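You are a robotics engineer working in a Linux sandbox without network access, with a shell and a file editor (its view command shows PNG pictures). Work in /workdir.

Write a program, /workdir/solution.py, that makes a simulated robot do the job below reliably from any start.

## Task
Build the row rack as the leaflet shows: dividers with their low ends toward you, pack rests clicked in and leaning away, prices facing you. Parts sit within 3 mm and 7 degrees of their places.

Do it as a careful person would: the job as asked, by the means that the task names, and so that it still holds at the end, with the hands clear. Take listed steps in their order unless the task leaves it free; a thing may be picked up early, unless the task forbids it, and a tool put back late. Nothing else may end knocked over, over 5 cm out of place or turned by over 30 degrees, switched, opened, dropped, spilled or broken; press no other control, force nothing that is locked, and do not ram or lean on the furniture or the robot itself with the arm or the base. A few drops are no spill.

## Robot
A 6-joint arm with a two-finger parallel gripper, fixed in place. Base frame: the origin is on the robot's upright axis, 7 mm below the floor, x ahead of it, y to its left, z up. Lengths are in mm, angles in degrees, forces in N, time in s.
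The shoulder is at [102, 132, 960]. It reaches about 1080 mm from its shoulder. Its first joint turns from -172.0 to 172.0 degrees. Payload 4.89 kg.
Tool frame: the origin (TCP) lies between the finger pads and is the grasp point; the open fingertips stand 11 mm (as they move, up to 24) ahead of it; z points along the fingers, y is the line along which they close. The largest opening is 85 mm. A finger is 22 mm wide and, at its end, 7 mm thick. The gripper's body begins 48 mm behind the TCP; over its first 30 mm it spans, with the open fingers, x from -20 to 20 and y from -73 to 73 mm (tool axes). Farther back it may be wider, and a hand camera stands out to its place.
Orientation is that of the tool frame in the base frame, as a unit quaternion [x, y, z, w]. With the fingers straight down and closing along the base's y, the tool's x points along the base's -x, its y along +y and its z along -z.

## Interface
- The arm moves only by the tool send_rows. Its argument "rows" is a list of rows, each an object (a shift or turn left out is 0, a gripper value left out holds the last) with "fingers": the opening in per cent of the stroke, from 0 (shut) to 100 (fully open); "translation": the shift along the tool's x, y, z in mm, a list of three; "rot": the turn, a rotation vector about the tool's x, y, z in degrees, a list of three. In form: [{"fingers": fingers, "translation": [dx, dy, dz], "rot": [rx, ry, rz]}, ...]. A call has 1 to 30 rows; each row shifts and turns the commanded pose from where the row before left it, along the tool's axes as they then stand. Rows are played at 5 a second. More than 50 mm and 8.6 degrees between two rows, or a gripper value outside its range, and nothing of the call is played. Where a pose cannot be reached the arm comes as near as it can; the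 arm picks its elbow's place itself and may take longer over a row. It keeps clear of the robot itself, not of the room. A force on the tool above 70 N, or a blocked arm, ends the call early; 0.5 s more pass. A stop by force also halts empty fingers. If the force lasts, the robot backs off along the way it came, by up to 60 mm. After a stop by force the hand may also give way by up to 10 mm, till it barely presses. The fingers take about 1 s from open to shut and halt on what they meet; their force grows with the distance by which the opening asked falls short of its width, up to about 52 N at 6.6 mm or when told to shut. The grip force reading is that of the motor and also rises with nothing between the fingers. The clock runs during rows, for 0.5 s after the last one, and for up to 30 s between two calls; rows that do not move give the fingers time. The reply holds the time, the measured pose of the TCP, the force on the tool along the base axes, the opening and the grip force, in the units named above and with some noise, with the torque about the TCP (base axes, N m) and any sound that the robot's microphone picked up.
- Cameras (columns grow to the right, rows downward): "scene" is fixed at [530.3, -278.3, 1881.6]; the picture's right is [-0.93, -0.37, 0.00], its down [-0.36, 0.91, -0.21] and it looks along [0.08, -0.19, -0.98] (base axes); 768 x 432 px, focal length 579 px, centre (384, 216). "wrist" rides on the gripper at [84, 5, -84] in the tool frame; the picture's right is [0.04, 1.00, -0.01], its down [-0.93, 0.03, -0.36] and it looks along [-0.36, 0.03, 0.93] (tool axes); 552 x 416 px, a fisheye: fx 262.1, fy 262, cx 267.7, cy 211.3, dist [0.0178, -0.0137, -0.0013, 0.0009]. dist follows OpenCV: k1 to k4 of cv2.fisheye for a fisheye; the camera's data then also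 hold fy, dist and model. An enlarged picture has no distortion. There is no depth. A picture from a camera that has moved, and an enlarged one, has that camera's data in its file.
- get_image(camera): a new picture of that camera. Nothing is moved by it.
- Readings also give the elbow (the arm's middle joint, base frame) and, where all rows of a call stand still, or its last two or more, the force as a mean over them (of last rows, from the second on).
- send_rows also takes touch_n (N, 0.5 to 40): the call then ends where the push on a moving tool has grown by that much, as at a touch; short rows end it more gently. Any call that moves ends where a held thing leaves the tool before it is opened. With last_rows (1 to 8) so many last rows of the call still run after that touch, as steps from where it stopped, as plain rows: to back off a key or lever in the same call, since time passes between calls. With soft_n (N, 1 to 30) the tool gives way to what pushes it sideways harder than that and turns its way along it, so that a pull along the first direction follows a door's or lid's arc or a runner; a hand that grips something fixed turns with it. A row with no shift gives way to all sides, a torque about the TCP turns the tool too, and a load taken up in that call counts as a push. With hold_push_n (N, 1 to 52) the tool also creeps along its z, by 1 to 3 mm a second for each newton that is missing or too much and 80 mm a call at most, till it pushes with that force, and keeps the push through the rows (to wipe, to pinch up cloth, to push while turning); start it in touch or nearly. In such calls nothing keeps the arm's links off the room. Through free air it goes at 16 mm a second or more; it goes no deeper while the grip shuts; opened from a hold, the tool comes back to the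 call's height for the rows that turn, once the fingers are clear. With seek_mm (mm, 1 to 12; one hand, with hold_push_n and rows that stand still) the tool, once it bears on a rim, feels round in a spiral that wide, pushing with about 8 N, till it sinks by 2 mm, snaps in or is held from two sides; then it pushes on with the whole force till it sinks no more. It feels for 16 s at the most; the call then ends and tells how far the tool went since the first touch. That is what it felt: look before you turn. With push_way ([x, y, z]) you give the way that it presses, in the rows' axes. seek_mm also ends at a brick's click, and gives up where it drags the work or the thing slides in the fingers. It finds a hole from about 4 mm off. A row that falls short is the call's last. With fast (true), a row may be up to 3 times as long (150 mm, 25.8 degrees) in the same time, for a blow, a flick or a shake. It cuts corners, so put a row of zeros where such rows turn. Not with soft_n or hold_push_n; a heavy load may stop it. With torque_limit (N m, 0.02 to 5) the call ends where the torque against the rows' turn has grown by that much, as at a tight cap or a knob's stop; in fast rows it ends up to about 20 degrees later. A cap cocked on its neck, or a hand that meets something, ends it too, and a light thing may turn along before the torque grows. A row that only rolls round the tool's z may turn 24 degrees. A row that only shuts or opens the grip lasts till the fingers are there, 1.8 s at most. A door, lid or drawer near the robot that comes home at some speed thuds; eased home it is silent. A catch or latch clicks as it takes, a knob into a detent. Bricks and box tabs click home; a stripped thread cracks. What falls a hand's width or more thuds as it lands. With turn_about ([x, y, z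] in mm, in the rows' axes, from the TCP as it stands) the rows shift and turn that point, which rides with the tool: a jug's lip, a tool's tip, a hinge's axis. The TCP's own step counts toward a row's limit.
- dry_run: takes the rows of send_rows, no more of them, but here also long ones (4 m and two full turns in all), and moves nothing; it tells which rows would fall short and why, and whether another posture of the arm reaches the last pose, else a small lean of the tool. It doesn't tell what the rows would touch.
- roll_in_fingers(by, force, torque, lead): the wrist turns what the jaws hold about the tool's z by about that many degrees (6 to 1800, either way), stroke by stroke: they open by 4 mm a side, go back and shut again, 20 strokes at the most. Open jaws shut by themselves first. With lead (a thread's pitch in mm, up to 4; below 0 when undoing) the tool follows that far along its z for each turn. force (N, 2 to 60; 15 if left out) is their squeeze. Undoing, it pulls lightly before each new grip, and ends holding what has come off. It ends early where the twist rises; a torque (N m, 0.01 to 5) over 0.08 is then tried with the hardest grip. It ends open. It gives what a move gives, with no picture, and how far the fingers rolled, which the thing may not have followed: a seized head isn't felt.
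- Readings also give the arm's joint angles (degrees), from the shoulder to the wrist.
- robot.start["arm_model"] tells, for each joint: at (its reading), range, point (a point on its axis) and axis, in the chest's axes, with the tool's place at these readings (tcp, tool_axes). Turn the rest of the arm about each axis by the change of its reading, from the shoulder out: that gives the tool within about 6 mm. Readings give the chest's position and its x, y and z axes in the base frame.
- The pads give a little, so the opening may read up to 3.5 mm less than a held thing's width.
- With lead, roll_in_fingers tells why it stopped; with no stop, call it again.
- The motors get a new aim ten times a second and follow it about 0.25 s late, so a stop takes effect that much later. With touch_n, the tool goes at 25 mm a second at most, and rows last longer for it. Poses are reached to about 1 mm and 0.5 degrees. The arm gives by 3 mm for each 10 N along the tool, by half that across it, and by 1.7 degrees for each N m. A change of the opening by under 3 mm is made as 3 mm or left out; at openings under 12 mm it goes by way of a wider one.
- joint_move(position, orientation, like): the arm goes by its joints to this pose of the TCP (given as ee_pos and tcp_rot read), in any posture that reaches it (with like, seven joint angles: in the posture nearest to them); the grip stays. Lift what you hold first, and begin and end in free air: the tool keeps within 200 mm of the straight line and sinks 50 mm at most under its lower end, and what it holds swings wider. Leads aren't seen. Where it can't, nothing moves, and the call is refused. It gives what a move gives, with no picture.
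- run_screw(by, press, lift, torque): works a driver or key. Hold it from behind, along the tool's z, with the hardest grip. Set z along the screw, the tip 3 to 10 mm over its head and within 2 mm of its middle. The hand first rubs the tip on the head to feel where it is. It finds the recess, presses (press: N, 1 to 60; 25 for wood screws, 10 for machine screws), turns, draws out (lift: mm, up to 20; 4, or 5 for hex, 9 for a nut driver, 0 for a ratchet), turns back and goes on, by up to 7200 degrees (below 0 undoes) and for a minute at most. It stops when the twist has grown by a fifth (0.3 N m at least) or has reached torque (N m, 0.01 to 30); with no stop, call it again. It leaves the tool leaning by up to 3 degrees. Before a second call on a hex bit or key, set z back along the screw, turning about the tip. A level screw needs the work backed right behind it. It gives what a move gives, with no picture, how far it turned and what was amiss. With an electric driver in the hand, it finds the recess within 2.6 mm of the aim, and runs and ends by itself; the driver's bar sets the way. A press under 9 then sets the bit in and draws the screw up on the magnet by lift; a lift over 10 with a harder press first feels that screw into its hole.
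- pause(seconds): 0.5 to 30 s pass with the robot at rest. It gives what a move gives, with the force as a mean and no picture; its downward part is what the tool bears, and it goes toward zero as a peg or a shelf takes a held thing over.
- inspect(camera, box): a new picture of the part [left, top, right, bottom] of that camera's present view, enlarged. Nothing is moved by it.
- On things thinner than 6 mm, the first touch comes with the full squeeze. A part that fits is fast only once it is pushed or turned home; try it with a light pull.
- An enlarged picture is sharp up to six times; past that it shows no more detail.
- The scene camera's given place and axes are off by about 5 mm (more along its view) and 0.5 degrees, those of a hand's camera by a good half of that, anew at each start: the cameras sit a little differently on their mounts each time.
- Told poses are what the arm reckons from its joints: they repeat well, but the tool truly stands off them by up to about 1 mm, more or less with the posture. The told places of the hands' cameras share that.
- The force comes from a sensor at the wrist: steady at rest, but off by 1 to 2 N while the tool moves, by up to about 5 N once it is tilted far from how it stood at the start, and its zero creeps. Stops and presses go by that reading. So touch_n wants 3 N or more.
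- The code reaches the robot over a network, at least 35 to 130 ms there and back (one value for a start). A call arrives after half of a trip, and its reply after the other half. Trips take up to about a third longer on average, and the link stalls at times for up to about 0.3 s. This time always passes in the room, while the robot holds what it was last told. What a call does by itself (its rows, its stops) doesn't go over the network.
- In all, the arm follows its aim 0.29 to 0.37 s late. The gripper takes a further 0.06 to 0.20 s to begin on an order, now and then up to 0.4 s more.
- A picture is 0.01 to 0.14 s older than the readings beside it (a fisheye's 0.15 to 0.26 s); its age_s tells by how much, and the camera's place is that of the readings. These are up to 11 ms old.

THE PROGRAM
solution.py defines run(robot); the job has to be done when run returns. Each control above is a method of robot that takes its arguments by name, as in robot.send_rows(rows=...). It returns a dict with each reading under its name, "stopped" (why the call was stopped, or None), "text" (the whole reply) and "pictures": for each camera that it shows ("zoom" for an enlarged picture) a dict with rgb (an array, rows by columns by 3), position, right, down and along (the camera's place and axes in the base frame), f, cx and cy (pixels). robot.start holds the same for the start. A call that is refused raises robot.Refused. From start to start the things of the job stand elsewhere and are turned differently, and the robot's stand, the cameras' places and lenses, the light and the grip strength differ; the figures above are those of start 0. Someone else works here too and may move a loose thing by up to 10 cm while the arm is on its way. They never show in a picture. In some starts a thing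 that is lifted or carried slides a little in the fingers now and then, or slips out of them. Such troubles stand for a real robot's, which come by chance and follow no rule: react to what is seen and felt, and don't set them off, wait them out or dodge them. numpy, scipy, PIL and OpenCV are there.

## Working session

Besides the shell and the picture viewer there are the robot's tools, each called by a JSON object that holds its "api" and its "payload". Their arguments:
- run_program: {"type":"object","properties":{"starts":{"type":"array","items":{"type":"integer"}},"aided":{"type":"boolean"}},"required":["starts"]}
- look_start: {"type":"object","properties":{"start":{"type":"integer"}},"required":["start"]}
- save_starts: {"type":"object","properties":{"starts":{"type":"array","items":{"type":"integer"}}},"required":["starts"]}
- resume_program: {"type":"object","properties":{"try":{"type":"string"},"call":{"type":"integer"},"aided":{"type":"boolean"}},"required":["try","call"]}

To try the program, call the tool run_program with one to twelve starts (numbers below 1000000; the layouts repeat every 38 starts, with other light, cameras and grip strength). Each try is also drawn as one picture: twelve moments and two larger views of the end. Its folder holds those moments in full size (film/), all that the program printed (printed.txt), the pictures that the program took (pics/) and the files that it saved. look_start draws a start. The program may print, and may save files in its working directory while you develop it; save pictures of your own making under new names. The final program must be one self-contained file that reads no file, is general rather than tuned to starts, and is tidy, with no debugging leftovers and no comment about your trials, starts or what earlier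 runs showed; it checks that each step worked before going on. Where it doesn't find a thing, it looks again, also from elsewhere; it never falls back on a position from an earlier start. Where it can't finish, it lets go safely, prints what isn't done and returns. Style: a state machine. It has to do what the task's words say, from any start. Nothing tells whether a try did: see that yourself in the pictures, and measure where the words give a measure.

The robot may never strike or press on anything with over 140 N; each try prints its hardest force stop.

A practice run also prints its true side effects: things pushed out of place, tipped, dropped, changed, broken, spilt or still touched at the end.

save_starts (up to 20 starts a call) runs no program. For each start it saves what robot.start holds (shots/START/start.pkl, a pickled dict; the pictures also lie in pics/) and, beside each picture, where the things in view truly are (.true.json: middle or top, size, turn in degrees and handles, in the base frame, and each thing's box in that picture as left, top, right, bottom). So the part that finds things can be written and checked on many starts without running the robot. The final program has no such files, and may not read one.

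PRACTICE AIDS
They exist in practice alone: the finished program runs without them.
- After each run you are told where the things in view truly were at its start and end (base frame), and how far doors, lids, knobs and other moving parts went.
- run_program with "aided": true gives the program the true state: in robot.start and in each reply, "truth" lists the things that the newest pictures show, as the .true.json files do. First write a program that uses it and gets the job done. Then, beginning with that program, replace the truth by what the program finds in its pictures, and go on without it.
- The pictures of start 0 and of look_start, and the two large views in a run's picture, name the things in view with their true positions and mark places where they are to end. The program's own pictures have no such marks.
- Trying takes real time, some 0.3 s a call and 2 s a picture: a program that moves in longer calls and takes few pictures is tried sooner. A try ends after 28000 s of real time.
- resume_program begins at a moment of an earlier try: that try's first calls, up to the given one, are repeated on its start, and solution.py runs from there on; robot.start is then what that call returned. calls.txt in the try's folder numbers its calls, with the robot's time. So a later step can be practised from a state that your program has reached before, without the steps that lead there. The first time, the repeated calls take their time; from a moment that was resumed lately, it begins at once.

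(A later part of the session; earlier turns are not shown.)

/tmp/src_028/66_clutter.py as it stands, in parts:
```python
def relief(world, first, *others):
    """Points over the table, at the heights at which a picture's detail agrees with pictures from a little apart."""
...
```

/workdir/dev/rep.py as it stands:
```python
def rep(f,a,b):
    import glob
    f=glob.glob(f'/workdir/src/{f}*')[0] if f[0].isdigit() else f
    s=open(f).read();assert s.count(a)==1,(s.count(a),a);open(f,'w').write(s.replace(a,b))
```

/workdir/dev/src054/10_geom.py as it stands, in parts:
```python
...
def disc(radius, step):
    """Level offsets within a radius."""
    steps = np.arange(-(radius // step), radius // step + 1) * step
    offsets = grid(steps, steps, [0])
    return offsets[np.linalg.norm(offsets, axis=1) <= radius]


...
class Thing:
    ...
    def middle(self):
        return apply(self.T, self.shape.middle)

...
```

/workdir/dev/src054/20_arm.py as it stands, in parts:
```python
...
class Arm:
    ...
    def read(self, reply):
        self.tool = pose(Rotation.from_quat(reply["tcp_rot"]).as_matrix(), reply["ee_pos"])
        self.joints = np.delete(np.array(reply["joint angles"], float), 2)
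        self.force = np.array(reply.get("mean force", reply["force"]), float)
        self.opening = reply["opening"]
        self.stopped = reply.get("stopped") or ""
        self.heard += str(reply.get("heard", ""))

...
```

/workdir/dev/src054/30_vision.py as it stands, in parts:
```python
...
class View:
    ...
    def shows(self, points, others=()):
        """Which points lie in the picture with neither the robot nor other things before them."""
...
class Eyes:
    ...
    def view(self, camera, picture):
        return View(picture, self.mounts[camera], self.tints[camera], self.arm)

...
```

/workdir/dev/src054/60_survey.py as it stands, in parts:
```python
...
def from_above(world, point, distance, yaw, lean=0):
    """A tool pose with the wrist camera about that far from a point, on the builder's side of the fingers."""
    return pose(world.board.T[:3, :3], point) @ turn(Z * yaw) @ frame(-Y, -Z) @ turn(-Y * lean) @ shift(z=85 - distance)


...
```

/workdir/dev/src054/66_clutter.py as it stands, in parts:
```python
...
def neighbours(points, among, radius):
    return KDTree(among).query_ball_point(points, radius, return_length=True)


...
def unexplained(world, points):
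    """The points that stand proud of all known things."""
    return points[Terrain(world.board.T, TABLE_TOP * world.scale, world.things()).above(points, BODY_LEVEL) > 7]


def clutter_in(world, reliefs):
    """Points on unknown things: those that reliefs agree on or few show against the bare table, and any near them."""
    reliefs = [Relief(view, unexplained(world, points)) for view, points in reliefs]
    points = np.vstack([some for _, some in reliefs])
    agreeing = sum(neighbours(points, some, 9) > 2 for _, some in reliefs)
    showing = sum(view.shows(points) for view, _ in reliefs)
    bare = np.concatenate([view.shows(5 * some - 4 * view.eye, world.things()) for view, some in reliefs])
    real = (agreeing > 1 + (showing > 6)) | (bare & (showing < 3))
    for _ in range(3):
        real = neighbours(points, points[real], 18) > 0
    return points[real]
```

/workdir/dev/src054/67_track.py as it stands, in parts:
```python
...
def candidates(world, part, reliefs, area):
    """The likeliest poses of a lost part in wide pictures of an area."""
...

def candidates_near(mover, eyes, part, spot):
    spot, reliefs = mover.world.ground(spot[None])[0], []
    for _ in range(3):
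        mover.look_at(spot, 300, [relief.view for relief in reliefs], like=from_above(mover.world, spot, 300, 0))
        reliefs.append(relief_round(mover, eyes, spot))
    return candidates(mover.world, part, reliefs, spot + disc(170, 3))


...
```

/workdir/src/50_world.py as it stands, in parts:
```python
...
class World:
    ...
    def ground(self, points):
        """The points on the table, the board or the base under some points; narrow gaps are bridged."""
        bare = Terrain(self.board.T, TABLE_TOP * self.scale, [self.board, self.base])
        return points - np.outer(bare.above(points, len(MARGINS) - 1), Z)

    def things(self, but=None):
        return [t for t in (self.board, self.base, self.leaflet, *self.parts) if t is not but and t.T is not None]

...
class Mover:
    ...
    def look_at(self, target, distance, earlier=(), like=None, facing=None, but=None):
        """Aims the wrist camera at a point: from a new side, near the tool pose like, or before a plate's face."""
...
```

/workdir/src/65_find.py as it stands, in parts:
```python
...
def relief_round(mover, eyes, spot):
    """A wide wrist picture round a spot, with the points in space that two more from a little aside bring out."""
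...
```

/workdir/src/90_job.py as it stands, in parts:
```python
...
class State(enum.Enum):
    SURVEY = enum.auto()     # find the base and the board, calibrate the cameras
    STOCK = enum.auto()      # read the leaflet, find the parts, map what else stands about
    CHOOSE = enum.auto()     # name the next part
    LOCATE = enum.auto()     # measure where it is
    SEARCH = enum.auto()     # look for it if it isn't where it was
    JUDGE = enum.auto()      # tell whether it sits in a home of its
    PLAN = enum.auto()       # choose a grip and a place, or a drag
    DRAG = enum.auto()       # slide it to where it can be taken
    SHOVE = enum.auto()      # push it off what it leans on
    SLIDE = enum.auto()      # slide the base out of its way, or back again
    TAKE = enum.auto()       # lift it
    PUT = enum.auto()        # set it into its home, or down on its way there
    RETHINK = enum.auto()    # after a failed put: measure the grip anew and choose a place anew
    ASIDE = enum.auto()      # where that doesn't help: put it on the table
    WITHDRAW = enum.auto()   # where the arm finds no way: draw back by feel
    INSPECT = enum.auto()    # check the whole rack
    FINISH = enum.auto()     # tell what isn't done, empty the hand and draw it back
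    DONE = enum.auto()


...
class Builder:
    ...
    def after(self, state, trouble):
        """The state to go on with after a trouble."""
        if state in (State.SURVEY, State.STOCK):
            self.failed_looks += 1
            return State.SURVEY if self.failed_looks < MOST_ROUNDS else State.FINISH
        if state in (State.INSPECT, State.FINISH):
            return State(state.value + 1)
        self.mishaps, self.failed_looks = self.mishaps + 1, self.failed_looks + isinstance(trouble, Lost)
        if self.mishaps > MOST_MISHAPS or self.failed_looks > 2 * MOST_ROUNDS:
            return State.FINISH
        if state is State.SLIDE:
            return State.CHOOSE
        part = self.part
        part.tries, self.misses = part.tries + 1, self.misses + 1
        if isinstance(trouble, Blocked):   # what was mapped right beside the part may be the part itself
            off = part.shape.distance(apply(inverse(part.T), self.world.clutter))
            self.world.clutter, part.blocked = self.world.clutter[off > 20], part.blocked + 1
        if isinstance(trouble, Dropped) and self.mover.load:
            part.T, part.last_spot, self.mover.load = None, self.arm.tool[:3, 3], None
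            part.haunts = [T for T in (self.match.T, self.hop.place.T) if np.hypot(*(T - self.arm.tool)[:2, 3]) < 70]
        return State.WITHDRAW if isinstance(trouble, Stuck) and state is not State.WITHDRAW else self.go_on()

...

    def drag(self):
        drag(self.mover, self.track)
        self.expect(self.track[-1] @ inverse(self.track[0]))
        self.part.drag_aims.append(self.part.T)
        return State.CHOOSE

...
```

```bash
cd /workdir && cat src/60_survey.py && sed -n 1,235p src/50_world.py
```

```text
# --------------------------------------------------------------------------- the base, the board and the cameras

LEVEL = (6, 6, 3, 0.05, 0.05, 2)   # freedom of a thing that lies flat
WRIST_PLAY, SCENE_PLAY = (3, 3, 5, 0.4, 0.4, 0.4), (5, 5, 10, 0.5, 0.5, 0.5)
OPEN_PADS = Shape([[(across * x, side * (STROKE / 2 + y), z) for across in (-1, 1) for y in (0, 6.75)
                    for x, z in ((9.25, 10), (10.75, 1.25), (10.75, -26.5))] for side in (-1, 1)], spacing=2.0)


def onto_level(view, uv, height):
    rays = view.rays(uv)
    return view.eye + rays * ((height - view.eye[2]) / rays[..., 2:])


def spot_base(view, builder):
    """The pose of the base, a white oblong with slots, in a scene picture, as if its scale were 1; or None."""
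    shape = base_shape(1.0)
    length, width = np.ptp(shape.corners, axis=0)[:2]
    grey = cv2.morphologyEx(view.rgb.min(axis=2), cv2.MORPH_CLOSE, np.ones((5, 5)))
    grey = cv2.morphologyEx(grey, cv2.MORPH_OPEN, cv2.getStructuringElement(cv2.MORPH_ELLIPSE, (15, 15)))
    guesses = []
    for level in range(70, 250, 15):
        for contour in cv2.findContours(np.uint8(grey > level), cv2.RETR_LIST, cv2.CHAIN_APPROX_SIMPLE)[0]:
            if not 2000 < cv2.contourArea(contour) < 40000:
                continue
            flat = np.float32((onto_level(view, contour[:, 0], view.eye[2] - 1000) - view.eye)[:, :2])
            centre, sides, angle = cv2.minAreaRect(flat)
            oblong = abs(min(sides) / max(sides) * length / width - 1) < 0.15
            if oblong and cv2.contourArea(flat) > 0.85 * sides[0] * sides[1]:
                T = shift(*view.eye + np.array([*centre, -1000]) * length / max(sides))
                T = T @ turn(Z * (angle if sides[0] > sides[1] else angle + 90))
                guesses.append(T if T[:3, 1] @ (T[:3, 3] - builder) > 0 else T @ turn(Z * 180))
    fits = [refine([view], shape, T, (30, 30, 30, 0.1, 0.1, 3), (6, 4, 3, 2), white=True) for T in guesses]
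    scores = [support([view], shape, T, white=True) for T in fits]
    return fits[np.argmax(scores)] if fits and max(scores) > 0.45 else None


def sight_base(view, shape, near, radius):
    """The base's edge points (at scale 1) and their pixels, from a fit to this view alone; None without a match."""
    guesses = [shift(*farther * (near[:3, 3] - view.eye)) @ near @ turn(Z * yaw)
               for farther in np.linspace(-1, 1, 21) * radius / 350 for yaw in (-1.5, 0, 1.5)]
    fits = [refine([view], shape, T, (9, 9, 9, 2, 2, 2), (6, 4, 3, 2, 1.5, 1, 0.7), white=True)
            for _, T in search([view], shape, brightness, guesses, disc(radius, 2.5), 2.5, keep=5, count=180)]
    scores = [support([view], shape, T, white=True) for T in fits]
    if max(scores) < 0.73:
        return None
    chosen, _, uv, _ = outline_in(view, shape, fits[np.argmax(scores)], ())
    return view, shape.points[chosen] / shape.scale, uv


def sight_pads(view):
    """The edge points of the open fingers' pads and their pixels in a wrist picture; None without a match."""
    tool, view.in_front, view.spheres = view.in_front[0].T, [], np.zeros((0, 3))
    fits = [refine([view], OPEN_PADS, tool @ shift(*off), (3, 3, 3, 0.01, 0.01, 0.01), (3, 2, 1.5, 1, 0.7, 0.5))
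            for off in grid((-4, 0, 4), [0], range(-9, 10, 3))]
    scores = [support([view], OPEN_PADS, T, slack=0.3) for T in fits]
    if max(scores) < 0.68:
        return None
    chosen, _, uv, _ = outline_in(view, OPEN_PADS, fits[np.argmax(scores)], ())
    return view, apply(tool, OPEN_PADS.points[chosen]), uv


def calibrate(eyes, sightings, pads, base):
    """Fits the base's pose and scale together with the way both cameras sit."""
    wrist, scene = eyes.mounts["wrist"], eyes.mounts["scene"]
    base, sigma = levelled(base), np.array((50, 50, 50, 2, 2, 5, 0.04, *WRIST_PLAY, *SCENE_PLAY))

    def misses(x):
        rows = [x / sigma]
        placed = [(view, apply(base @ twist(x), points * (1 + x[6])), uv)
                  for view, points, uv in filter(None, sightings)]
        for view, points, uv in (*placed, *filter(None, pads)):
            camera = view.told @ twist(x[7:13] if view.mount is wrist else x[13:])
            rows.append(0.4 * (view.project(points, camera) - uv).ravel() / view.magnification(points.mean(axis=0)))
        return np.concatenate(rows)

    best = least_squares(misses, np.zeros(len(sigma)), x_scale=sigma).x
    if misses(best).std() > 0.25:
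        raise Trouble("the pictures of the base do not agree")
    wrist[:], scene[:] = best[7:13], best[13:]
    return base @ twist(best), 1 + best[6]


def place_board(world, views):
    """Finds the board round about the base, which need not lie square or flat on it."""
    board = world.board
    guesses = [board.T @ shift(z=z) @ turn(Z * yaw) for z in (0, -4, -8, -12, -16) for yaw in range(-6, 7)]
    fits = [refine(views, board.shape, T, LEVEL, (4, 3, 2, 1.5, 1), [world.base])
            for _, T in search(views, board.shape, anything, guesses, disc(24, 3), 3, [world.base], 2, 180)]
    board.T = max(fits, key=lambda T: support(views, board.shape, T, [world.base]))


def from_above(world, point, distance, yaw, lean=0):
    """A tool pose with the wrist camera about that far from a point, on the builder's side of the fingers."""
    return pose(world.board.T[:3, :3], point) @ turn(Z * yaw) @ frame(-Y, -Z) @ turn(-Y * lean) @ shift(z=85 - distance)


def survey(mover, eyes, first_yaw):
    """Finds the base and the board, and calibrates the cameras on the base."""
    base = spot_base(eyes.whole_scene(), mover.kinematics.origin)
    if base is None:
        raise Trouble("the base is not to be seen")
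    world = mover.world = World(base, 1.0)
    views = [eyes.zoom("scene", world.base.corners)]
    sightings, pads = [sight_base(views[0], world.base.shape, base, 10)], []
    for yaw, lean, distance in ((0, 18, 320), (80, 0, 280), (-10, 36, 260), (-90, 18, 280)):
        middle, doubt = world.base.middle, 20 if any(sightings[1:]) else 55
        mover.look_at(middle, distance, like=from_above(world, middle, distance, first_yaw + yaw, lean))
        views.append(eyes.zoom("wrist", world.base.corners, doubt))
        sightings = [sighting or sight_base(view, world.base.shape, world.base.T, doubt)
                     for sighting, view in itertools.zip_longest(sightings, views)]
        pads.append(sight_pads(eyes.zoom("wrist", apply(mover.arm.tool, OPEN_PADS.corners), 6)))
        world = mover.world = World(*calibrate(eyes, sightings, pads, world.base.T))
    if not sightings[0] or sightings.count(None) > 1:
        raise Trouble("too few pictures show the base")
    white = apply(world.base.T, grid(range(-140, 141, 7), range(-35, 51, 7), [0]))
    for tint in eyes.tints.values():
        rgb = np.vstack([view.colours(white[view.shows(white)]) for view in views if view.tint is tint])
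        rgb = rgb[rgb.max(axis=1) <= max(245, np.percentile(rgb.max(axis=1), 30))]
        tint *= np.median(rgb / rgb.mean(axis=1, keepdims=True).clip(1), axis=0)
    place_board(world, views)
    return world, views


# --------------------------------------------------------------------------- what stands where

MARGINS = (0.0, 1.5, 3.0, 6.0, 9.0, 15.0)   # sideways clearances that are told apart
BODY_LEVEL = 3                              # the hand's body always keeps at least this one of them
LEDGE = 3.5                                 # a lying part doesn't slide up a step this high
TALLEST = 125.0                             # what has not been looked at is taken to be this high
BACK_WALL = 320.0                           # nothing goes farther back than the leaflet's top
HEADROOM, HEADROOM_FROM = 570.0, -60.0      # the arm stays this low over the back of the table


class Terrain:
    """The heights of all that stands on the table, mapped in the board's frame."""
    CELL, LOW, HIGH = 1.5, np.array([-720.0, -600.0]), np.array([840.0, 420.0])

    def __init__(self, board, table, things, clutter=()):
        self.into = inverse(board)
        heights = np.full(self.cells(self.HIGH) + 1, table, np.float32)
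        clutter = apply(self.into, np.reshape(clutter, (-1, 3)))
        np.maximum.at(heights, tuple(self.cells(clutter).T), clutter[:, 2])
        heights = cv2.morphologyEx(cv2.dilate(heights, None), cv2.MORPH_CLOSE, np.ones((25, 25)))
        heights[:, self.cells(np.array([0, BACK_WALL]))[1]:] = 2000
        for thing in things:
            for solid in thing.shape.solids:
                self.add(heights, apply(self.into @ thing.T, solid))
        self.levels = [cv2.dilate(heights, cv2.getStructuringElement(cv2.MORPH_ELLIPSE, (size, size)))
                       for size in (2 * int(margin / self.CELL) + 1 for margin in MARGINS)]
        reach = np.hypot(*np.mgrid[-5:6, -5:6]) * 8 * self.CELL
        self.for_links = ndimage.grey_dilation(self.levels[-1][::8, ::8], footprint=reach < LINK_RADIUS,
                                               structure=np.sqrt(np.maximum(LINK_RADIUS ** 2 - reach ** 2, 0)))

    def cells(self, points):
        return ((np.clip(points[..., :2], self.LOW, self.HIGH) - self.LOW) / self.CELL + 0.5).astype(int)

    def add(self, heights, corners):
        cells = self.cells(corners)
        low, high = cells.min(axis=0), cells.max(axis=0) + 1
        covered = np.zeros(high - low, np.uint8)
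        cv2.fillConvexPoly(covered, cv2.convexHull((cells - low)[:, ::-1].astype(np.int32)), 1)
        inside = np.argwhere(covered) + low
        planes = ConvexHull(corners).equations
        planes = planes[planes[:, 2] > 0.15]
        top = (-((inside * self.CELL + self.LOW) @ planes[:, :2].T + planes[:, 3]) / planes[:, 2]).min(axis=1)
        heights[tuple(inside.T)] = np.maximum(heights[tuple(inside.T)], top)

    def above(self, points, level=0):
        """How high points are over the heights within one of the margins."""
        points = apply(self.into, points)
        cells = self.cells(points)
        return points[..., 2] - self.levels[level][cells[..., 0], cells[..., 1]]

    def settled(self, kind, T):
        """The pose into which a lying part sinks and tips when it is pressed down at its centre."""
        centre, points = apply(T, kind.centre), apply(T, kind.bulk)
        above = self.above(points)
        ground = np.column_stack([(points - centre)[:, :2], -above])[above > -LEDGE]
        planes = ConvexHull(np.vstack([ground, block(0, 0, 9, 9, (-999, -998))])).equations
        *normal, offset = max(planes[planes[:, 2] > 1e-6], key=lambda plane: plane[3] / plane[2])
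        return shift(z=-offset / normal[2]) @ turn_about(np.degrees(np.cross(Z, normal)), centre) @ T

    def clears_links(self, spheres):
        spheres = apply(self.into, spheres)
        cells = self.cells(spheres) // 8
        low_enough = (spheres[..., 2] + LINK_RADIUS < HEADROOM) | (spheres[..., 1] + LINK_RADIUS < HEADROOM_FROM)
        return np.all(low_enough & (spheres[..., 2] > self.for_links[cells[..., 0], cells[..., 1]] + 5), axis=-1)

    def room(self, poses, hand):
        """The widest margin that the hand keeps at each pose; negative where it would hit something."""
        room, alive = np.full(len(poses), -1.0), np.arange(len(poses))
        for level, margin in enumerate(MARGINS):
            alive = alive[self.above(apply(poses[alive], hand.finger_points), level).min(axis=1) > 0]
            if level == 0 or level > BODY_LEVEL:
                alive = alive[self.above(apply(poses[alive], hand.body_points), max(level, BODY_LEVEL)).min(axis=1) > 2]
            room[alive] = margin
        return room


class Part(Thing):
    """A part of the kit; its pose is None while it is held or lost."""

    def __init__(self, kind, likeness, homes):
        super().__init__(kind.shape, None)
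        self.kind, self.likeness, self.homes = kind, likeness, homes
        self.home = None          # the one of its homes that it has been seen to sit in
        self.last_spot = None     # where it was when it got lost
        self.haunts = []          # poses to look at first if it is lost
        self.drag_aims = []       # poses that it was to be dragged to since it was last lifted
        self.fast = False         # whether it has clicked in, or has withstood a pull, where it now is
        self.price_seen = False   # whether a fence's price has shown which way round and up it is
        self.tries = 0            # takes, drags and mishaps
        self.shoves = 0           # how often it was pushed by its edge
        self.blocked = 0          # how often no way was found to take it


class World:
    """All that is known of the table."""

    def __init__(self, base, scale):
        self.scale = scale
        self.base = Thing(base_shape(scale), base)
        self.board = Thing(board_shape(scale), levelled(base))
        self.leaflet = Thing(leaflet_shape(850, 1.08), self.on_board(*LEAFLET_FOOT) @ turn(X * LEAFLET_SLOPE))
        self.parts = []
        self.clutter = None   # points on things that don't belong to the kit, once they have been looked for

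    def on_board(self, x, y, z):
        return self.board.T @ shift(*self.scale * np.array([x, y, z]))

    def move(self, host, T):
        """Notes a new pose of the board or the base, and of the parts that are fitted."""
        host.T = T
        for part in self.parts:
            part.T = part.home.T if part.home else part.T

    def ground(self, points):
        """The points on the table, the board or the base under some points; narrow gaps are bridged."""
        bare = Terrain(self.board.T, TABLE_TOP * self.scale, [self.board, self.base])
        return points - np.outer(bare.above(points, len(MARGINS) - 1), Z)

    def things(self, but=None):
        return [t for t in (self.board, self.base, self.leaflet, *self.parts) if t is not but and t.T is not None]

    def terrain(self, but=None):
        if self.clutter is None:
            return Terrain(self.board.T, TALLEST, [self.leaflet])
        return Terrain(self.board.T, TABLE_TOP * self.scale, self.things(but), self.clutter)


# --------------------------------------------------------------------------- getting about

LIFTS = (0, 25, 50, 80, 120, 170, -40)   # how far the hand may rise at the beginning and sink at the end of a way
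ARCHES = (0, 6, 12, -6)                  # by how many degrees the shoulder may raise the arm in between


class Mover:
    """Takes the hand, and what it holds, clear of everything to a pose or to a place to look from."""

    def __init__(self, arm, eyes):
        self.arm, self.eyes, self.kinematics = arm, eyes, arm.kinematics
        self.world = None
        self.load = None   # the held part, with its pose in the tool frame

    def swing(self, start, end, arch=0):
        """Poses, a row apart, by which the joints turn evenly from one pose to another."""
        def path(count):
            raised = np.outer(np.sin(np.linspace(0, np.pi, count)), (0, arch, 0, arch, 0, 0))
            return self.kinematics.forward(np.linspace(first, last, count) - raised)

        first, last = self.kinematics.solve(np.array([start, end]))[0]
        poses = path(13)
        longest = np.max([np.divide(gap(a, b), (ROW_MM, ROW_DEG)) for a, b in zip(poses, poses[1:])])
        return list(path(int(12 * longest) + 2))

    def airy(self, poses, hand, terrain, height=15.0, least_spare=1.0):
        """At which poses the arm, the hand and its load are well clear of everything."""
        points = [hand.finger_points, hand.body_points]
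        if self.load:
            points.append(apply(self.load.T, self.load.shape.points))
        q, spare = self.kinematics.solve(poses)
        clear = terrain.above(apply(poses, np.vstack(points)), len(MARGINS) - 1).min(axis=1) > height
        return clear & (spare > least_spare) & terrain.clears_links(self.kinematics.spheres(q))

    def approachable(self, goals, hand, terrain):
        """Over which poses there is room for a way to end."""
        return np.any([self.airy(shift(z=lift) @ goals, hand, terrain, 10, 0) for lift in LIFTS], axis=0)

    def routes(self, start, goal, hand, terrain):
        """Clear ways up, across and down to a goal: those with ample room first, and of them the lowest."""
        spare = min(self.kinematics.solve(start[None])[1][0], 0) - 1.5
        lifts = sorted(itertools.product(LIFTS, LIFTS), key=lambda pair: np.abs(pair).sum())
        for height, arch, (first, last) in itertools.product((20 if self.load else 45, 10), ARCHES, lifts):
            needs = hand, terrain, height, spare
            up, over = shift(z=first) @ start, shift(z=last) @ goal
            if self.airy(np.array([up, over]), *needs).all():
                path = self.swing(up, over, arch)
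                between = [blend(a, b, 0.5) for a, b in zip(path, path[1:])]
                if self.airy(np.array([*path, *between]), *needs).all():
                    rise = self.arm.steps(start, up, 25) + [up] if first else []
                    sink = [over] + self.arm.steps(over, goal, 25) if last else []
                    yield [*rise, *path[1:], *sink]

    def travel(self, goals, opening=None):
        """Goes to the first of the goals to which there is a way."""
        hand = self.arm.hand(*sorted((self.arm.opening, opening or self.arm.opening)))
        terrain = self.world and self.world.terrain()
        for goal in goals:
            paths = self.routes(self.arm.aim, goal, hand, terrain) if terrain else [self.swing(self.arm.aim, goal)[1:]]
            path = next(filter(self.arm.can_follow, itertools.islice(paths, 12)), None)
            if path:
                self.arm.follow(path, opening, settle=3)
                self.arm.settle_aim()
                return
        raise Stuck("there is no clear way for the arm")

    def park(self):
        """Draws the arm back to where it leaves the scene camera the freest view of the table."""
        camera, origin = self.eyes.scene_camera, self.kinematics.origin
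        if self.world:
            height, watched = self.world.board.T[2, 3] + 190, apply(self.world.board.T, disc(1, 0.25) * (450, 300, 0))
        else:
            height = self.arm.aim[2, 3]
            watched = camera[:3, 3] + camera[:3, 2] * (height - 300 - camera[2, 3]) / camera[2, 2] + disc(300, 75)
        ahead = heading(watched.mean(axis=0) - origin)
        poses = np.array([shift(*origin[:2], height) @ turn(Z * (ahead + aside)) @ frame(-X, -Z, X * radius)
                          for aside in range(-30, 61, 10) for radius in (340, 400)])
        q, spare = self.kinematics.solve(poses)
        links = self.kinematics.spheres(q)[:, :, None] - camera[:3, 3]
        freedom = np.minimum(angle_between(links, watched - camera[:3, 3]), 10).mean(axis=(1, 2))
        order = np.argsort(1e-4 * np.abs(q - self.arm.joints).max(axis=1) - freedom * (spare > 0))
        self.travel(poses[order])

    def look_at(self, target, distance, earlier=(), like=None, facing=None, but=None):
        """Aims the wrist camera at a point: from a new side, near the tool pose like, or before a plate's face."""
        board, camera = self.world.board.T, self.arm.camera
        poses = []
        for yaw, lean, aside in itertools.product(range(0, 360, 15), (0, 18, 36), (-0.4, 0, 0.4)):
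            T = board @ turn(Z * yaw) @ frame(X, -Z) @ turn(-Y * lean)
            poses.append(shift(*target - apply(T @ camera, distance * unit((aside, -0.25, 1)))) @ T)
        poses = np.array(poses)
        poses = poses[self.airy(poses, self.arm.hand(STROKE), self.world.terrain())]
        q, spare = self.kinematics.solve(poses)
        eyes = (poses @ camera)[:, :3, 3]
        wish = self.kinematics.solve((self.arm.aim if like is None else like)[None])[0]
        cost = np.abs(q - wish).max(axis=1) + 0.2 * np.abs(q - wish).sum(axis=1) + 60 * ramp(spare, 8, 0)
        for view in earlier:
            cost += 400 * ramp(angle_between(eyes - target, view.eye - target), 40, 0)
        if facing is not None:
            before = unit(eyes - target) @ facing
            cost += 600 * ramp(np.abs(before) if earlier else before, 0.33, 0)
        probes = target + grid((-15, 15), (-15, 15), (0, 10))
        for thing in self.world.things(but):
            if thing in self.world.parts and np.linalg.norm(thing.middle - target) < 150:
                cost += [150 * thing.hides(eye, probes).mean() for eye in eyes]
        self.travel(poses[np.argsort(cost)[:6]], None if self.load else STROKE)
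```

```bash
cd /workdir && cat src/85_room.py && cat dev/lib.py dev/mk.sh dev/stop.py && cat dev/hook.py
```

```text
# --------------------------------------------------------------------------- making room to take a part

AWKWARD = 42.0          # a take that costs more than this is worth a drag
DRAG_STEP = (5, 5, 6)   # mm along the board's axes, and degrees
DRAG_OPENING = 16.0
SLIPPERY = 0.15         # the sine of the steepest slope down which fingertips can drag a plate
RUN_UP = 5.0            # how far before a thing the fingertips come down to push it
SLIDE_BACK = 40.0       # how far the base makes way for a part that has fallen in front of it
PUSH_POINTS = np.array([(0, -63.1, -6.5), (0, 63.1, -6.5), (0, 3.6, 5), (0, -49.8, 5)])   # edges, rest and fence

Push = collections.namedtuple("Push", "tool opening offset")


def top_of(kind, T):
    """Where fingertips that come down over a part's centre meet it."""
    points, centre = apply(T, kind.bulk), apply(T, kind.centre)
    return np.array([*centre[:2], points[np.hypot(*(points - centre)[:, :2].T) < 18, 2].max()])


def can_press(arm, terrain, tools, opening=DRAG_OPENING):
    """At which tool poses the arm and the hand have room."""
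    q, spare = arm.kinematics.solve(tools)
    good, hand = (spare > 1) & terrain.clears_links(arm.kinematics.spheres(q)), arm.hand(opening)
    for points, level in ((hand.finger_points, 1), (hand.body_points, BODY_LEVEL)):
        good[good] = terrain.above(apply(tools[good], points), level).min(axis=1) > 1
    return good


def upsets(terrain, kind, T):
    """Whether a part that has been slid to pose T tips over or drops there."""
    return np.any(np.greater(gap(terrain.settled(kind, T), T), (4, 6)))


def drags(mover, part):
    """Where fingertips can slide a lying part, the nearest first: the effort, the part's pose, the tool's track.

    A track ends soon after the part tips over or drops off a ledge, since it has to be measured anew there;
    each drag that has not freed the part makes it end later.
    """
    arm, world, kind, terrain = mover.arm, mover.world, part.kind, mover.world.terrain(but=part)
    pivot = pose(world.board.T[:3, :3], top_of(kind, part.T))
    tools = np.array([pivot @ turn(Z * yaw) @ frame(X, -Z) @ turn(Y * tilt)
                      @ shift(np.sign(tilt) * PAD / 2, 0, -tip_ahead(DRAG_OPENING))
                      for tilt in (0, -30, 30, -55, 55) for yaw in range(0, 360, 30)])
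    tools = tools[can_press(arm, terrain, tools) & can_press(arm, terrain, shift(z=HOVER + 20) @ tools)
                  & mover.approachable(shift(z=HOVER) @ tools, arm.hand(DRAG_OPENING, STROKE), terrain)]
    queue, seen = [(0, (0, 0, 0), part.T, tools[:10, None], None)], {(0, 0, 0)}
    while queue and len(seen) < 9000:
        effort, cell, T, tracks, end = heapq.heappop(queue)
        if any(cell):
            yield effort, T, tracks[0, :end]
        caught = np.sum(terrain.above(apply(T, kind.bulk), 1) < -LEDGE)
        for axis, sign in itertools.product(range(3), (-1, 1)):
            step = sign * DRAG_STEP[axis] * np.eye(3)[axis]
            after, about = tuple(np.add(cell, step)), pivot @ shift(*cell[:2])
            motion = about @ (turn(step) if axis == 2 else shift(*step)) @ inverse(about)
            if after in seen or np.sum(terrain.above(apply(motion @ T, kind.bulk), 1) < -LEDGE) > caught:
                continue
            seen.add(after)
            lying, upset = terrain.settled(kind, motion @ T), upsets(terrain, kind, motion @ T)
            rise = top_of(kind, lying)[2] - top_of(kind, T)[2]
            tools = shift(z=rise) @ motion @ tracks[:, -1]
            longer = np.concatenate([tracks, tools[:, None]], axis=1)[can_press(arm, terrain, tools)]
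            if len(longer) and kind.lies(lying):
                to_leaflet = world.leaflet.shape.distance(apply(inverse(world.leaflet.T) @ lying, kind.probes)).min()
                more = (2 if axis == 2 else 1) + 8 * upset + 3 * max(rise, 0) + 3 * ramp(to_leaflet, 25, 10)
                cut = len(longer[0]) + 1 + 2 * len(part.drag_aims) if upset else None
                heapq.heappush(queue, (effort + more, after, lying, longer, end or cut))


def plan_drag(mover, part, to_beat):
    """The tool's track that brings a part to where it is the least awkward to take, if that beats a given cost."""
    arm, terrain, best = mover.arm, mover.world.terrain(but=part), None
    onward = ways_home(arm, mover.world, part, np.full(len(part.kind.grips), 1e6))[0]
    for effort, T, track in drags(mover, part):
        if 0.5 * effort + 5 > to_beat:
            break
        in_vain = [np.linalg.norm(apply(T - aim, part.shape.corners), axis=1).mean() for aim in part.drag_aims]
        cost = 0.5 * effort + 12 * ramp(np.array(in_vain), 30, 10).sum()
        cost += grip_costs(arm, terrain, part.kind, T, np.isfinite(onward) & (cost < to_beat)).min()
        if cost < to_beat and not any(upsets(terrain, part.kind, shift(*off) @ T) for off in disc(6, 6)):
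            to_beat, best = cost - 3, track
    return best


def drag(mover, track):
    """Sets the fingertips down on a part and slides it along, pressing all the way."""
    arm = mover.arm
    mover.travel([shift(z=HOVER) @ track[0]], DRAG_OPENING)
    touched = arm.line(shift(z=-20) @ track[0], 4, touch_n=4)
    if touched:
        level = [arm.aim @ inverse(track[0]) @ shift(z=track[0][2, 3] - T[2, 3]) @ T for T in track]
        poses = [level[0]] * 4 + [blend(a, b, share) for a, b in zip(level, level[1:]) for share in (0.5, 1)]
        arm.follow(poses, hold_push_n=7, push_way=(-Z @ arm.aim[:3, :3]).tolist())
    arm.nudge(HOVER * Z, 10)
    arm.settle_aim()
    if not touched:
        raise Trouble("the fingertips did not meet the part")


def both_fingers(tilt):
    """The opening and the tool's pose with which the fingertips' sides push along x at the origin."""
    return DRAG_OPENING, turn(Y * tilt) @ shift(-PAD / 2, 0, -tip_ahead(DRAG_OPENING))


def one_finger(opening):
    """The same for the back of one finger, which fits a narrower gap."""
    return opening, shift(-opening / 2 - 5, 0, -tip_ahead(opening)) @ turn(Z * 90)


def pushes(arm, terrain, faces, offset, styles):
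    """The ways in which the fingers can come down beside one of some points and push it on by an offset."""
    way = unit(offset)
    for face, (opening, pusher), flip in itertools.product(faces, styles, (180, 0)):
        tool = frame(way, unit(way * way[2] - Z), face - RUN_UP * way) @ pusher @ turn(Z * flip)
        if can_press(arm, terrain, np.array([tool, shift(*offset + 80 * Z) @ tool]), opening).all():
            yield Push(tool, opening, offset)


def push_along(mover, push, newtons):
    """Lowers the fingertips beside a thing and pushes it on; gives the shift that they made it go."""
    arm, (tool, opening, offset), way = mover.arm, push, unit(push.offset)
    mover.travel([shift(z=HOVER + 20) @ tool], opening)
    start, free = arm.aim, arm.force
    if arm.line(tool, 4, touch_n=4):
        arm.ease(free)
        if gap(arm.tool, tool)[0] > 2.5:
            arm.line(start)
            raise Trouble("the fingertips met something on the way down")
        arm.nudge(0.7 * Z)
    arm.nudge(offset + (RUN_UP + 1) * way, 3, touch_n=newtons)
    gone = (arm.tool - tool)[:3, 3] @ way - RUN_UP
    arm.nudge(-8 * way)
    arm.nudge((HOVER + 20) * Z)
    arm.settle_aim()
    return shift(*gone * way)


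def plan_shove(arm, world, part, track):
    """Fingertips slip on a plate that they drag downhill; for such a track, a push off its prop, or else None."""
    slope = np.sign(part.T[2, 1]) * part.T[:3, 1] * (1, 1, 0)
    way, terrain = unit(slope), world.terrain(but=part)
    if part.kind.name == "pack rest" or slope @ way < SLIPPERY or (track[-1] - track[0])[:3, 3] @ way < 4:
        return None
    centre, points = apply(part.T, part.kind.centre), apply(part.T, part.kind.bulk)
    above, along = terrain.above(points), (points - centre) @ way
    ground = np.where(above > -LEDGE, points[:, 2] - above, -np.inf)
    in_line = np.abs((points - centre) @ np.cross(Z, way)) < 18
    edge = np.array([*(centre + along[in_line].min() * way)[:2], ground.max() + 1.3])
    offset = (along[ground > ground.max() - LEDGE].max() - along.min() + 8) * way
    stroke = np.array([shift(*share * offset + RUN_UP * way) for share in (0, 0.5, 1)])
    styles = [both_fingers(0), both_fingers(-20), one_finger(60), one_finger(80)]
    return next((push for push in pushes(arm, terrain, [edge], offset, styles)
                 if can_press(arm, terrain, stroke @ push.tool, push.opening).all()), None)


def hemmed_in(world, part):
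    """Whether a part lies between the base and the fences' holder, with room behind the base to slide it back."""
    x, y, _ = apply(inverse(world.base.T), part.middle) / world.scale
    behind = apply(world.base.T, world.scale * grid(range(-162, 163, 3), range(72, 64 + int(SLIDE_BACK), 3), [-12]))
    return abs(x) < 190 and -140 < y < -50 and world.terrain().above(behind, 2).min() > 0


def slide_base(mover, distance):
    """Pushes the base back or forth with the fingertips: by its edge, or else by the foot of a part in its middle."""
    arm, world, terrain = mover.arm, mover.world, mover.world.terrain()
    offset, faces = distance * world.base.T[:3, 1], apply(world.base.T, world.scale * PUSH_POINTS)
    faces = faces[terrain.above(faces + 2 * unit(offset)) < 0]
    push = next(pushes(arm, terrain, faces, offset, [both_fingers(8), both_fingers(2)]), None)
    if not push:
        raise Trouble("there is no room to push the base")
    arm.heard = ""
    world.move(world.base, push_along(mover, push, 20) @ world.base.T)
    for part in world.parts:
        if "pop" in arm.heard and part.home and part.fast and abs(part.home.local[0, 3]) < PITCH / 2:
            part.home, part.fast = None, False
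import pickle,json,os,sys,glob,time
sys.path.insert(0,'/workdir')
for _f in sorted(glob.glob('/workdir/src/*.py')): exec(compile(open(_f).read(),_f,'exec'))
exec(open('/workdir/dev/layouts.py').read().split('\n',1)[1])
from mont import mont
np.set_printoptions(suppress=True,precision=2,linewidth=170)
class FakeRobot:
    def __init__(s,st): s.start=st
def start_of(s): return pickle.load(open(f'/workdir/shots/{s}/start.pkl','rb'))
def draw(view,things,others=(),gain=.8,text=''):
    im=np.ascontiguousarray((255*(view.rgb[:,:,::-1]/255)**gain).astype('u1'))
    for k,t in enumerate(things):
        if t.T is None: continue
        for p in outline_in(view,t.shape,t.T,[o for o in others if o is not t])[2]:
            cv2.circle(im,tuple((p*16).round().astype(int)),14,[(0,0,255),(0,255,0),(255,0,255),(255,255,0)][k%4],-1,cv2.LINE_AA,4)
    cv2.putText(im,text,(3,18),0,.65,(0,0,0),4);cv2.putText(im,text,(3,18),0,.65,(0,255,255),1)
    return im
def load(run,fresh=False):
    d=glob.glob(f'/workdir/runs/{run}*')[0];s=int(d.split('start')[1]);L=pickle.load(open(d+'/log.pkl','rb'))
    st=L.get('start') or start_of(s);arm=Arm(FakeRobot(st));eyes=Eyes(arm.robot,arm)
    if not fresh and 'mounts' in L:
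        for k in eyes.mounts: eyes.mounts[k][:]=L['mounts'][k]
    def view(i):
        e=L['log'][i];p=dict(e['picture']);p['rgb']=cv2.imdecode(np.fromfile(d+'/pics.bin','u1',p['rgb'][1],offset=p['rgb'][0]) if isinstance(p['rgb'],tuple) else p['rgb'],1)
        arm.tool,arm.opening,arm.joints=e['tool'],e['opening'],e['joints'];arm.aim=arm.tool
        v=eyes.view('scene' if np.linalg.norm(p['position']-e['tool'][:3,3])>200 else 'wrist',p);v.tag=e['tag'];v.index=i;return v
    L['view']=view;L['tagged']=lambda *t:[view(i) for i,e in enumerate(L['log']) if e['tag'] in t];L['eyes']=eyes;L['arm']=arm;L['s']=s
    if 'tints' in L and not fresh:
        for k in eyes.tints: eyes.tints[k][:]=L['tints'][k]
    elif 'base' in L and not fresh:
        white=apply(L['base'],grid(range(-140, 141, 7), range(-35, 51, 7), [0]))
        for tint in eyes.tints.values():
            rgb=np.vstack([v.colours(white[v.shows(white)]) for v in L['tagged']('survey')[1:] if v.tint is tint]);rgb = rgb[rgb.max(axis=1) <= max(245, np.percentile(rgb.max(axis=1), 30))]
            tint*=np.median(rgb/rgb.mean(axis=1,keepdims=True).clip(1),axis=0)
    return L
exec(open('/workdir/dev/truth.py').read())
def world_at(L,i):
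    """world as it was when picture i was taken"""
    e=L['log'][i];w=World(e['world'][0],L['scale']);w.board.T=e['world'][1];w.leaflet=Thing(leaflet_shape(420,L['leaflet'][1]),L['leaflet'][0]);w.clutter=L['clutter']
    if 'behind' not in L: L['behind']=backdrops(w,[L['view'](j) for j in [j for j,q in enumerate(L['log']) if q['tag']=='stock'][:-4:3]])
    w.parts=kit_parts(w,L['arm'],L['colours'],L['behind'])
    for p,T in zip(w.parts,e['world'][2]): p.T=T
    if len(e['world'])>3:
        w.clutter=e['world'][3]
        for p,h in zip(w.parts,e['world'][4]): p.home=None if h is None else p.homes[h]
    return w,(w.parts[e['part']] if e['part'] is not None else None)
def six(D): return np.r_[D[:3,3],rotvec_of(D)].round(1)
def state_at(L,i):
    L['behind']=[1+0j,1+0j];w,p=world_at(L,i);e=L['log'][i];arm=L['arm']
    arm.tool,arm.opening,arm.joints=e['tool'],e['opening'],e['joints'];arm.aim=arm.tool
    return w,p,arm
def at6(w,v): return w.board.T@pose(Rotation.from_rotvec(np.radians(v[3:])).as_matrix(),v[:3])
cd /workdir; cat src/*.py dev/hook.py "$@" > solution.py; python -c "import ast;ast.parse(open('solution.py').read())"

MOST_MISHAPS=1;MOST_ROUNDS=1
_ts=take_stock
def take_stock(views,world,raised):
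    _ts(views,world,raised)
    for p in world.parts[3:]: p.tries=99


import pickle,time,builtins,traceback
np.set_printoptions(suppress=True,precision=2,linewidth=170)
PICS=open('pics.bin','wb');LOG=[];TAG=[''];B=[None];NOW=[0];TRACE=open('trace.txt','w');SNAP=[];T0=time.time()
def note(*a): builtins.print('%6.1f'%NOW[0],*a,file=TRACE,flush=True)
def print(*a): note('!!',*a);builtins.print(*a)
def six(D): return np.r_[D[:3,3],rotvec_of(D)].round(1)
def brd(T): return six(inverse(B[0].mover.world.board.T)@T)
_vi=View.__init__
def _logged(self,picture,mount,tint,arm):
    _vi(self,picture,mount,tint,arm);self.index=len(LOG)
    p=dict(picture);png=cv2.imencode('.png',np.asarray(picture['rgb']))[1];p['rgb']=(PICS.tell(),len(png));PICS.write(png.tobytes());PICS.flush();m=B[0].mover;w=m.world
    LOG.append(dict(tag=TAG[0],picture=p,tool=arm.tool,opening=arm.opening,joints=arm.joints,load=m.load and m.load.T,
        world=w and (w.base.T,w.board.T,[q.T for q in w.parts],w.clutter,[q.homes.index(q.home) if q.home else None for q in w.parts]),part=w.parts.index(B[0].part) if w and B[0].part in w.parts else None))
View.__init__=_logged
def wrap(name,after):
    f=globals()[name]
    def g(*a,**k):
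        pre=after(*a,**k);next(pre)
        r=f(*a,**k)
        try: pre.send(r)
        except StopIteration: pass
        except Exception: note('HOOK Error',traceback.format_exc())
        return r
    globals()[name]=g
def _w(name): return lambda f: wrap(name,f)
@_w('best_match')
def _(views,world,part,guesses):
    s,T,_=yield
    if TAG[0]!='stock' or 1: note('  match %.2f'%s,[v.index for v in views][:4],None if T is None else brd(T),'vs guess',None if T is None else six(inverse(guesses[0])@T))
@_w('turn_by_price')
def _(v,w,p):
    r=yield
    note('  price',p.price_seen)
@_w('read_leaflet')
def _(*a):
    r=yield
    B[0].colours=r;note('  hues',np.angle(r,deg=True))
LAST=[0]
@_w('support')
def _(*a,**k):
    r=yield
    LAST.append(r)
@_w('track_host')
def _(views,mover,host,*a):
    T=host.T;r=yield
    note('  host',r,[v.index for v in views],np.array(LAST[-3:]),six(inverse(T)@host.T))
@_w('still_there')
def _(view,*a):
    r=yield
    note('  still',r,view.index,'%.2f'%LAST[-1])
@_w('fit_load')
def _(view,mover,*a):
    s,T,_=yield
    note('  load %.2f'%s,view.index,'in tool',np.r_[T[:3,3]-mover.load.T[:3,3],rotvec_of(T@inverse(mover.load.T))].round(1))
@_w('plan_drag')
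def _(*a):
    t=time.time();r=yield
    note('  drag',None if r is None else (len(r),brd(r[0])[:3],brd(r[-1])[:3],six(r[-1]@inverse(r[0]))[5]),'%.1fs'%(time.time()-t))
@_w('plan_hop')
def _(arm,world,part):
    t=time.time();c,tool,g,pl=yield
    if pl: note('  plan %.0f grip'%c,g,'w %.0f cost %.0f tilt %.0f ->'%(part.kind.widths[g],part.kind.costs[g],angle_between(tool[:3,2],-Z)),'home' if pl in part.homes else 'stop',pl.local[:3,3].round(),'tilt %.0f'%angle_between((pl.T@part.kind.grips[g])[:3,2],-Z),'%.1fs'%(time.time()-t))
@_w('lower')
def _(mover,place):
    REF[0]=place.T@inverse(mover.load.T);r=yield
    note('  lower',r,six(inverse(place.T)@mover.arm.tool@mover.load.T))
@_w('take')
def _(mover,part,tool,grip):
    REF[0]=tool;r=yield
    note('  took',six(mover.load.T@part.kind.grips[grip]))
@_w('click_in')
def _(*a):
    r=yield
    note('  click',r)
REF=[None];CALLS=[0]
class Spy:
    def __init__(s,r): s.r=r;s.start=r.start;s.Refused=r.Refused
    def __getattr__(s,n):
        def f(**k):
            if n=='send_rows': k=tamper(k)
            r=getattr(s.r,n)(**k);NOW[0]=r.get('t',NOW[0]);CALLS[0]+=1
            if n=='send_rows' and (REF[0] is not None or (TAG[0] in('drag','slide','shove') and len(k)>1) or r.get('stopped') or r.get('heard')):
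                d=(np.array(r['ee_pos'])-REF[0][:3,3])@B[0].world.board.T[:3,:3] if REF[0] is not None else ''
                note('     #%d'%CALLS[0],len(k['rows']),{a:b for a,b in k.items() if a not in('rows','push_way')} or '',np.round(d,1) if len(d) else '','F',np.round(r.get('mean force',r['force']),1),'o',r['opening'],(r.get('stopped') or '')[:42],r.get('heard') or '')
            if n=='dry_run' and 'fall short' in r['text']: note('     dry',r['text'][:200].replace('\n',' '))
            return r
        return f
def tamper(k): return k
_travel=Mover.travel
def _t(self,*a,**k): REF[0]=None;return _travel(self,*a,**k)
Mover.travel=_t
for _s in State:
    _n=_s.name.lower()
    if hasattr(Builder,_n):
        def _m(self,f=getattr(Builder,_n),n=_n):
            TAG[0]=n;note(n.upper(),self.world.parts.index(self.part) if self.part else '','real %.0f'%(time.time()-T0));r=f(self)
            if n=='judge' and self.hop and self.hop.place and self.part.T is not None and gap(self.hop.place.T,self.part.T)[0]<30: note('  off place',six(inverse(self.hop.place.T)@self.part.T))
            return r
        setattr(Builder,_n,_m)
def run(robot):
    b=B[0]=Builder(Spy(robot))
    try: b.run()
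    except Exception: note(traceback.format_exc());raise
    finally:
        w=b.mover.world;out=dict(log=LOG,start=robot.start,mounts=b.eyes.mounts,tints=b.eyes.tints,colours=getattr(b,'colours',None))
        if w: out.update(base=w.base.T,board=w.board.T,scale=w.scale,clutter=w.clutter,leaflet=(w.leaflet.T,w.leaflet.shape.scale))
        import resource;note('peak MB',resource.getrusage(0).ru_maxrss//1024,'cpu',time.process_time())
        pickle.dump(out,open('log.pkl','wb'))
```

```bash
cd /workdir && nproc && sed -n 1,42p src/65_find.py && grep -n "def shows" -A14 src/30_vision.py && cat dev/rep.py
```

```text
2


# --------------------------------------------------------------------------- finding the leaflet and the parts

SEEN, SURE = 0.5, 0.68   # shares of its edges that show where a part may be, and where it surely is
BASELINE = 35.0          # between pictures that are compared for heights
COARSE, FINE = (5, 4, 3, 2, 1.5, 1), (2, 2, 1.5, 1)

Match = collections.namedtuple("Match", "score T views", defaults=(0.0, None, ()))
Relief = collections.namedtuple("Relief", "view points")


def scene_tiles(mover, eyes):
    """Sharp pictures of the whole table from the scene camera, with the arm out of the way."""
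    mover.park()
    return [eyes.zoom("scene", apply(mover.world.board.T, block(x, y, 540, 320, [TABLE_TOP])))
            for x in (-200, 340) for y in (-250, 70)]


def relief_round(mover, eyes, spot):
    """A wide wrist picture round a spot, with the points in space that two more from a little aside bring out."""
    here, triple = mover.arm.aim, [eyes.zoom("wrist", spot + disc(300, 100))]
    for aside in BASELINE * mover.world.board.T[:3, :2].T:
        goals = np.array([shift(*aside) @ here, shift(*-aside) @ here])
        mover.travel(goals[np.argsort(-mover.kinematics.solve(goals)[1])])
        triple.append(eyes.zoom("wrist", spot + disc(300, 100)))
    return Relief(triple[0], triangulate(mover.world, *triple))


def overviews(mover, eyes, yaw):
    """Reliefs that together show all of the table more than once."""
    world, reliefs = mover.world, []
    for row, y in enumerate((-300, -130, 40)):
        for x in range(-300, 501, 200)[::(-1) ** row]:
            spot = world.on_board(x, y, MAT_TOP)[:3, 3]
            with contextlib.suppress(Stuck):
                mover.look_at(spot, 330, like=from_above(world, spot, 330, yaw))
                reliefs.append(relief_round(mover, eyes, spot))
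    if len(reliefs) < 9:
        raise Stuck("too little of the table can be looked at")
    return reliefs

56:    def shows(self, points, others=()):
57-        """Which points lie in the picture with neither the robot nor other things before them."""
58-        uv, eye = self.project(points), self.eye
59-        shown = np.all((uv > 3) & (uv < self.size - 4), axis=-1)
60-        points = points[shown]
61-        along = unit(points - eye) @ (self.spheres - eye).T
62-        beside = dot(self.spheres - eye, self.spheres - eye) - along ** 2
63-        clear = ~np.any((along > 0) & (beside < LINK_RADIUS ** 2), axis=-1)
64-        for thing in self.in_front:
65-            clear &= ~thing.hides(eye, points, grow=1.0)
66-        for thing in others:
67-            clear &= ~thing.hides(eye, points)
68-        shown[shown] = clear
69-        return shown
70-
def rep(f,a,b):
    import glob
    f=glob.glob(f'/workdir/src/{f}*')[0] if f[0].isdigit() else f
    s=open(f).read();assert s.count(a)==1,(s.count(a),a);open(f,'w').write(s.replace(a,b))
```

```bash
cd /workdir && grep -n "Blocked" src/*.py; cat runs/055_start228032/printed.txt; cat > /tmp/e.py <<'EOF'
exec(open('dev/rep.py').read())
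rep('67','''def candidates_near(mover, eyes, part, spot):
    spot, reliefs = mover.world.ground(spot[None])[0], []
    for _ in range(3):
        mover.look_at(spot, 300, [relief.view for relief in reliefs], like=from_above(mover.world, spot, 300, 0))
        reliefs.append(relief_round(mover, eyes, spot))
    return candidates(mover.world, part, reliefs, spot + disc(170, 3))
''','''def candidates_near(mover, eyes, part, spot):
    spot = mover.world.ground(spot[None])[0]
    return candidates(mover.world, part, reliefs_near(mover, eyes, spot), spot + disc(170, 3))
''')
rep('65','''def overviews(mover, eyes, yaw):''','''def reliefs_near(mover, eyes, spot):
    """Reliefs round a spot, from three sides."""
    reliefs = []
    for _ in range(3):
        mover.look_at(spot, 300, [relief.view for relief in reliefs], like=from_above(mover.world, spot, 300, 0))
        reliefs.append(relief_round(mover, eyes, spot))
    return reliefs


def overviews(mover, eyes, yaw):''')
rep('66','''    return points[real]
''','''    return points[real]


def borne_out(world, reliefs):
    """The mapped clutter, less the points that new reliefs have in plain view and find nothing near."""
    clutter, fresh = world.clutter, unexplained(world, np.vstack([points for _, points in reliefs]))
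    showing = sum(view.shows(clutter, world.things()) for view, _ in reliefs)
    return clutter[(showing < 2) | (neighbours(clutter, fresh, 30) > 0)]
''')
rep('90','''    DRAG = enum.auto() ''','''    REMAP = enum.auto()      # where there is neither: check that what seems to be in the way is there
    DRAG = enum.auto() ''')
rep('90','''part.blocked + 1
''','''part.blocked + 1
            return State.CHOOSE if part.blocked % 2 else State.REMAP
''')
rep('90','''    def drag(self):''','''    def remap(self):
        spot = self.world.ground(self.part.middle[None])[0]
        self.world.clutter = borne_out(self.world, reliefs_near(self.mover, self.eyes, spot))
        return State.CHOOSE

    def drag(self):''')
EOF
python /tmp/e.py; grep -l "SEARCH" runs/*/trace.txt | tail -20; ls runs/*/pics.bin
```

```text
src/10_geom.py:28:class Blocked(Trouble):
src/90_job.py:76:        if isinstance(trouble, Blocked):   # what was mapped right beside the part may be the part itself
src/90_job.py:170:            raise Blocked(f"there is no way to take the {part.kind.name} home")
PUT: the part slipped out of the fingers
PUT: the part slipped out of the fingers
PUT: the part slipped out of the fingers
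TAKE: the pack rest is no longer where it was
PUT: the part slipped out of the fingers
PUT: the part slipped out of the fingers
PLAN: there is no way to take the fence home
PLAN: there is no way to take the fence home
PLAN: there is no way to take the fence home
PLAN: there is no way to take the fence home
PLAN: there is no way to take the fence home
Not fitted: fence
runs/047_start152028/trace.txt
runs/047_start152037/trace.txt
runs/047_start190009/trace.txt
runs/047_start190011/trace.txt
runs/052_start152014/trace.txt
runs/052_start152016/trace.txt
runs/052_start152027/trace.txt
runs/052_start152032/trace.txt
runs/052_start228000/trace.txt
runs/052_start228001/trace.txt
runs/052_start228002/trace.txt
runs/052_start228003/trace.txt
runs/052_start228004/trace.txt
runs/052_start228005/trace.txt
runs/052_start228008/trace.txt
runs/052_start228010/trace.txt
runs/053_start152032/trace.txt
runs/053_start228001/trace.txt
runs/053_start228004/trace.txt
runs/053_start228008/trace.txt
runs/029_start38020/pics.bin
runs/030_start38035/pics.bin
runs/032_start76000/pics.bin
runs/032_start76003/pics.bin
runs/032_start76007/pics.bin
runs/032_start76009/pics.bin
runs/032_start76016/pics.bin
runs/032_start76020/pics.bin
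runs/032_start76023/pics.bin
runs/032_start76027/pics.bin
runs/032_start76028/pics.bin
runs/032_start76035/pics.bin
runs/032_start76036/pics.bin
runs/032_start76037/pics.bin
runs/041_start114022/pics.bin
runs/045_start152006/pics.bin
runs/045_start152011/pics.bin
runs/045_start152020/pics.bin
runs/046_start152006/pics.bin
runs/046_start152017/pics.bin
runs/046_start152023/pics.bin
runs/049_start228002/pics.bin
runs/050_start228002/pics.bin
runs/051_start228002/pics.bin
runs/053_start152032/pics.bin
runs/053_start228001/pics.bin
runs/053_start228004/pics.bin
runs/053_start228008/pics.bin
runs/057_start228027/pics.bin
runs/057_start266006/pics.bin
```

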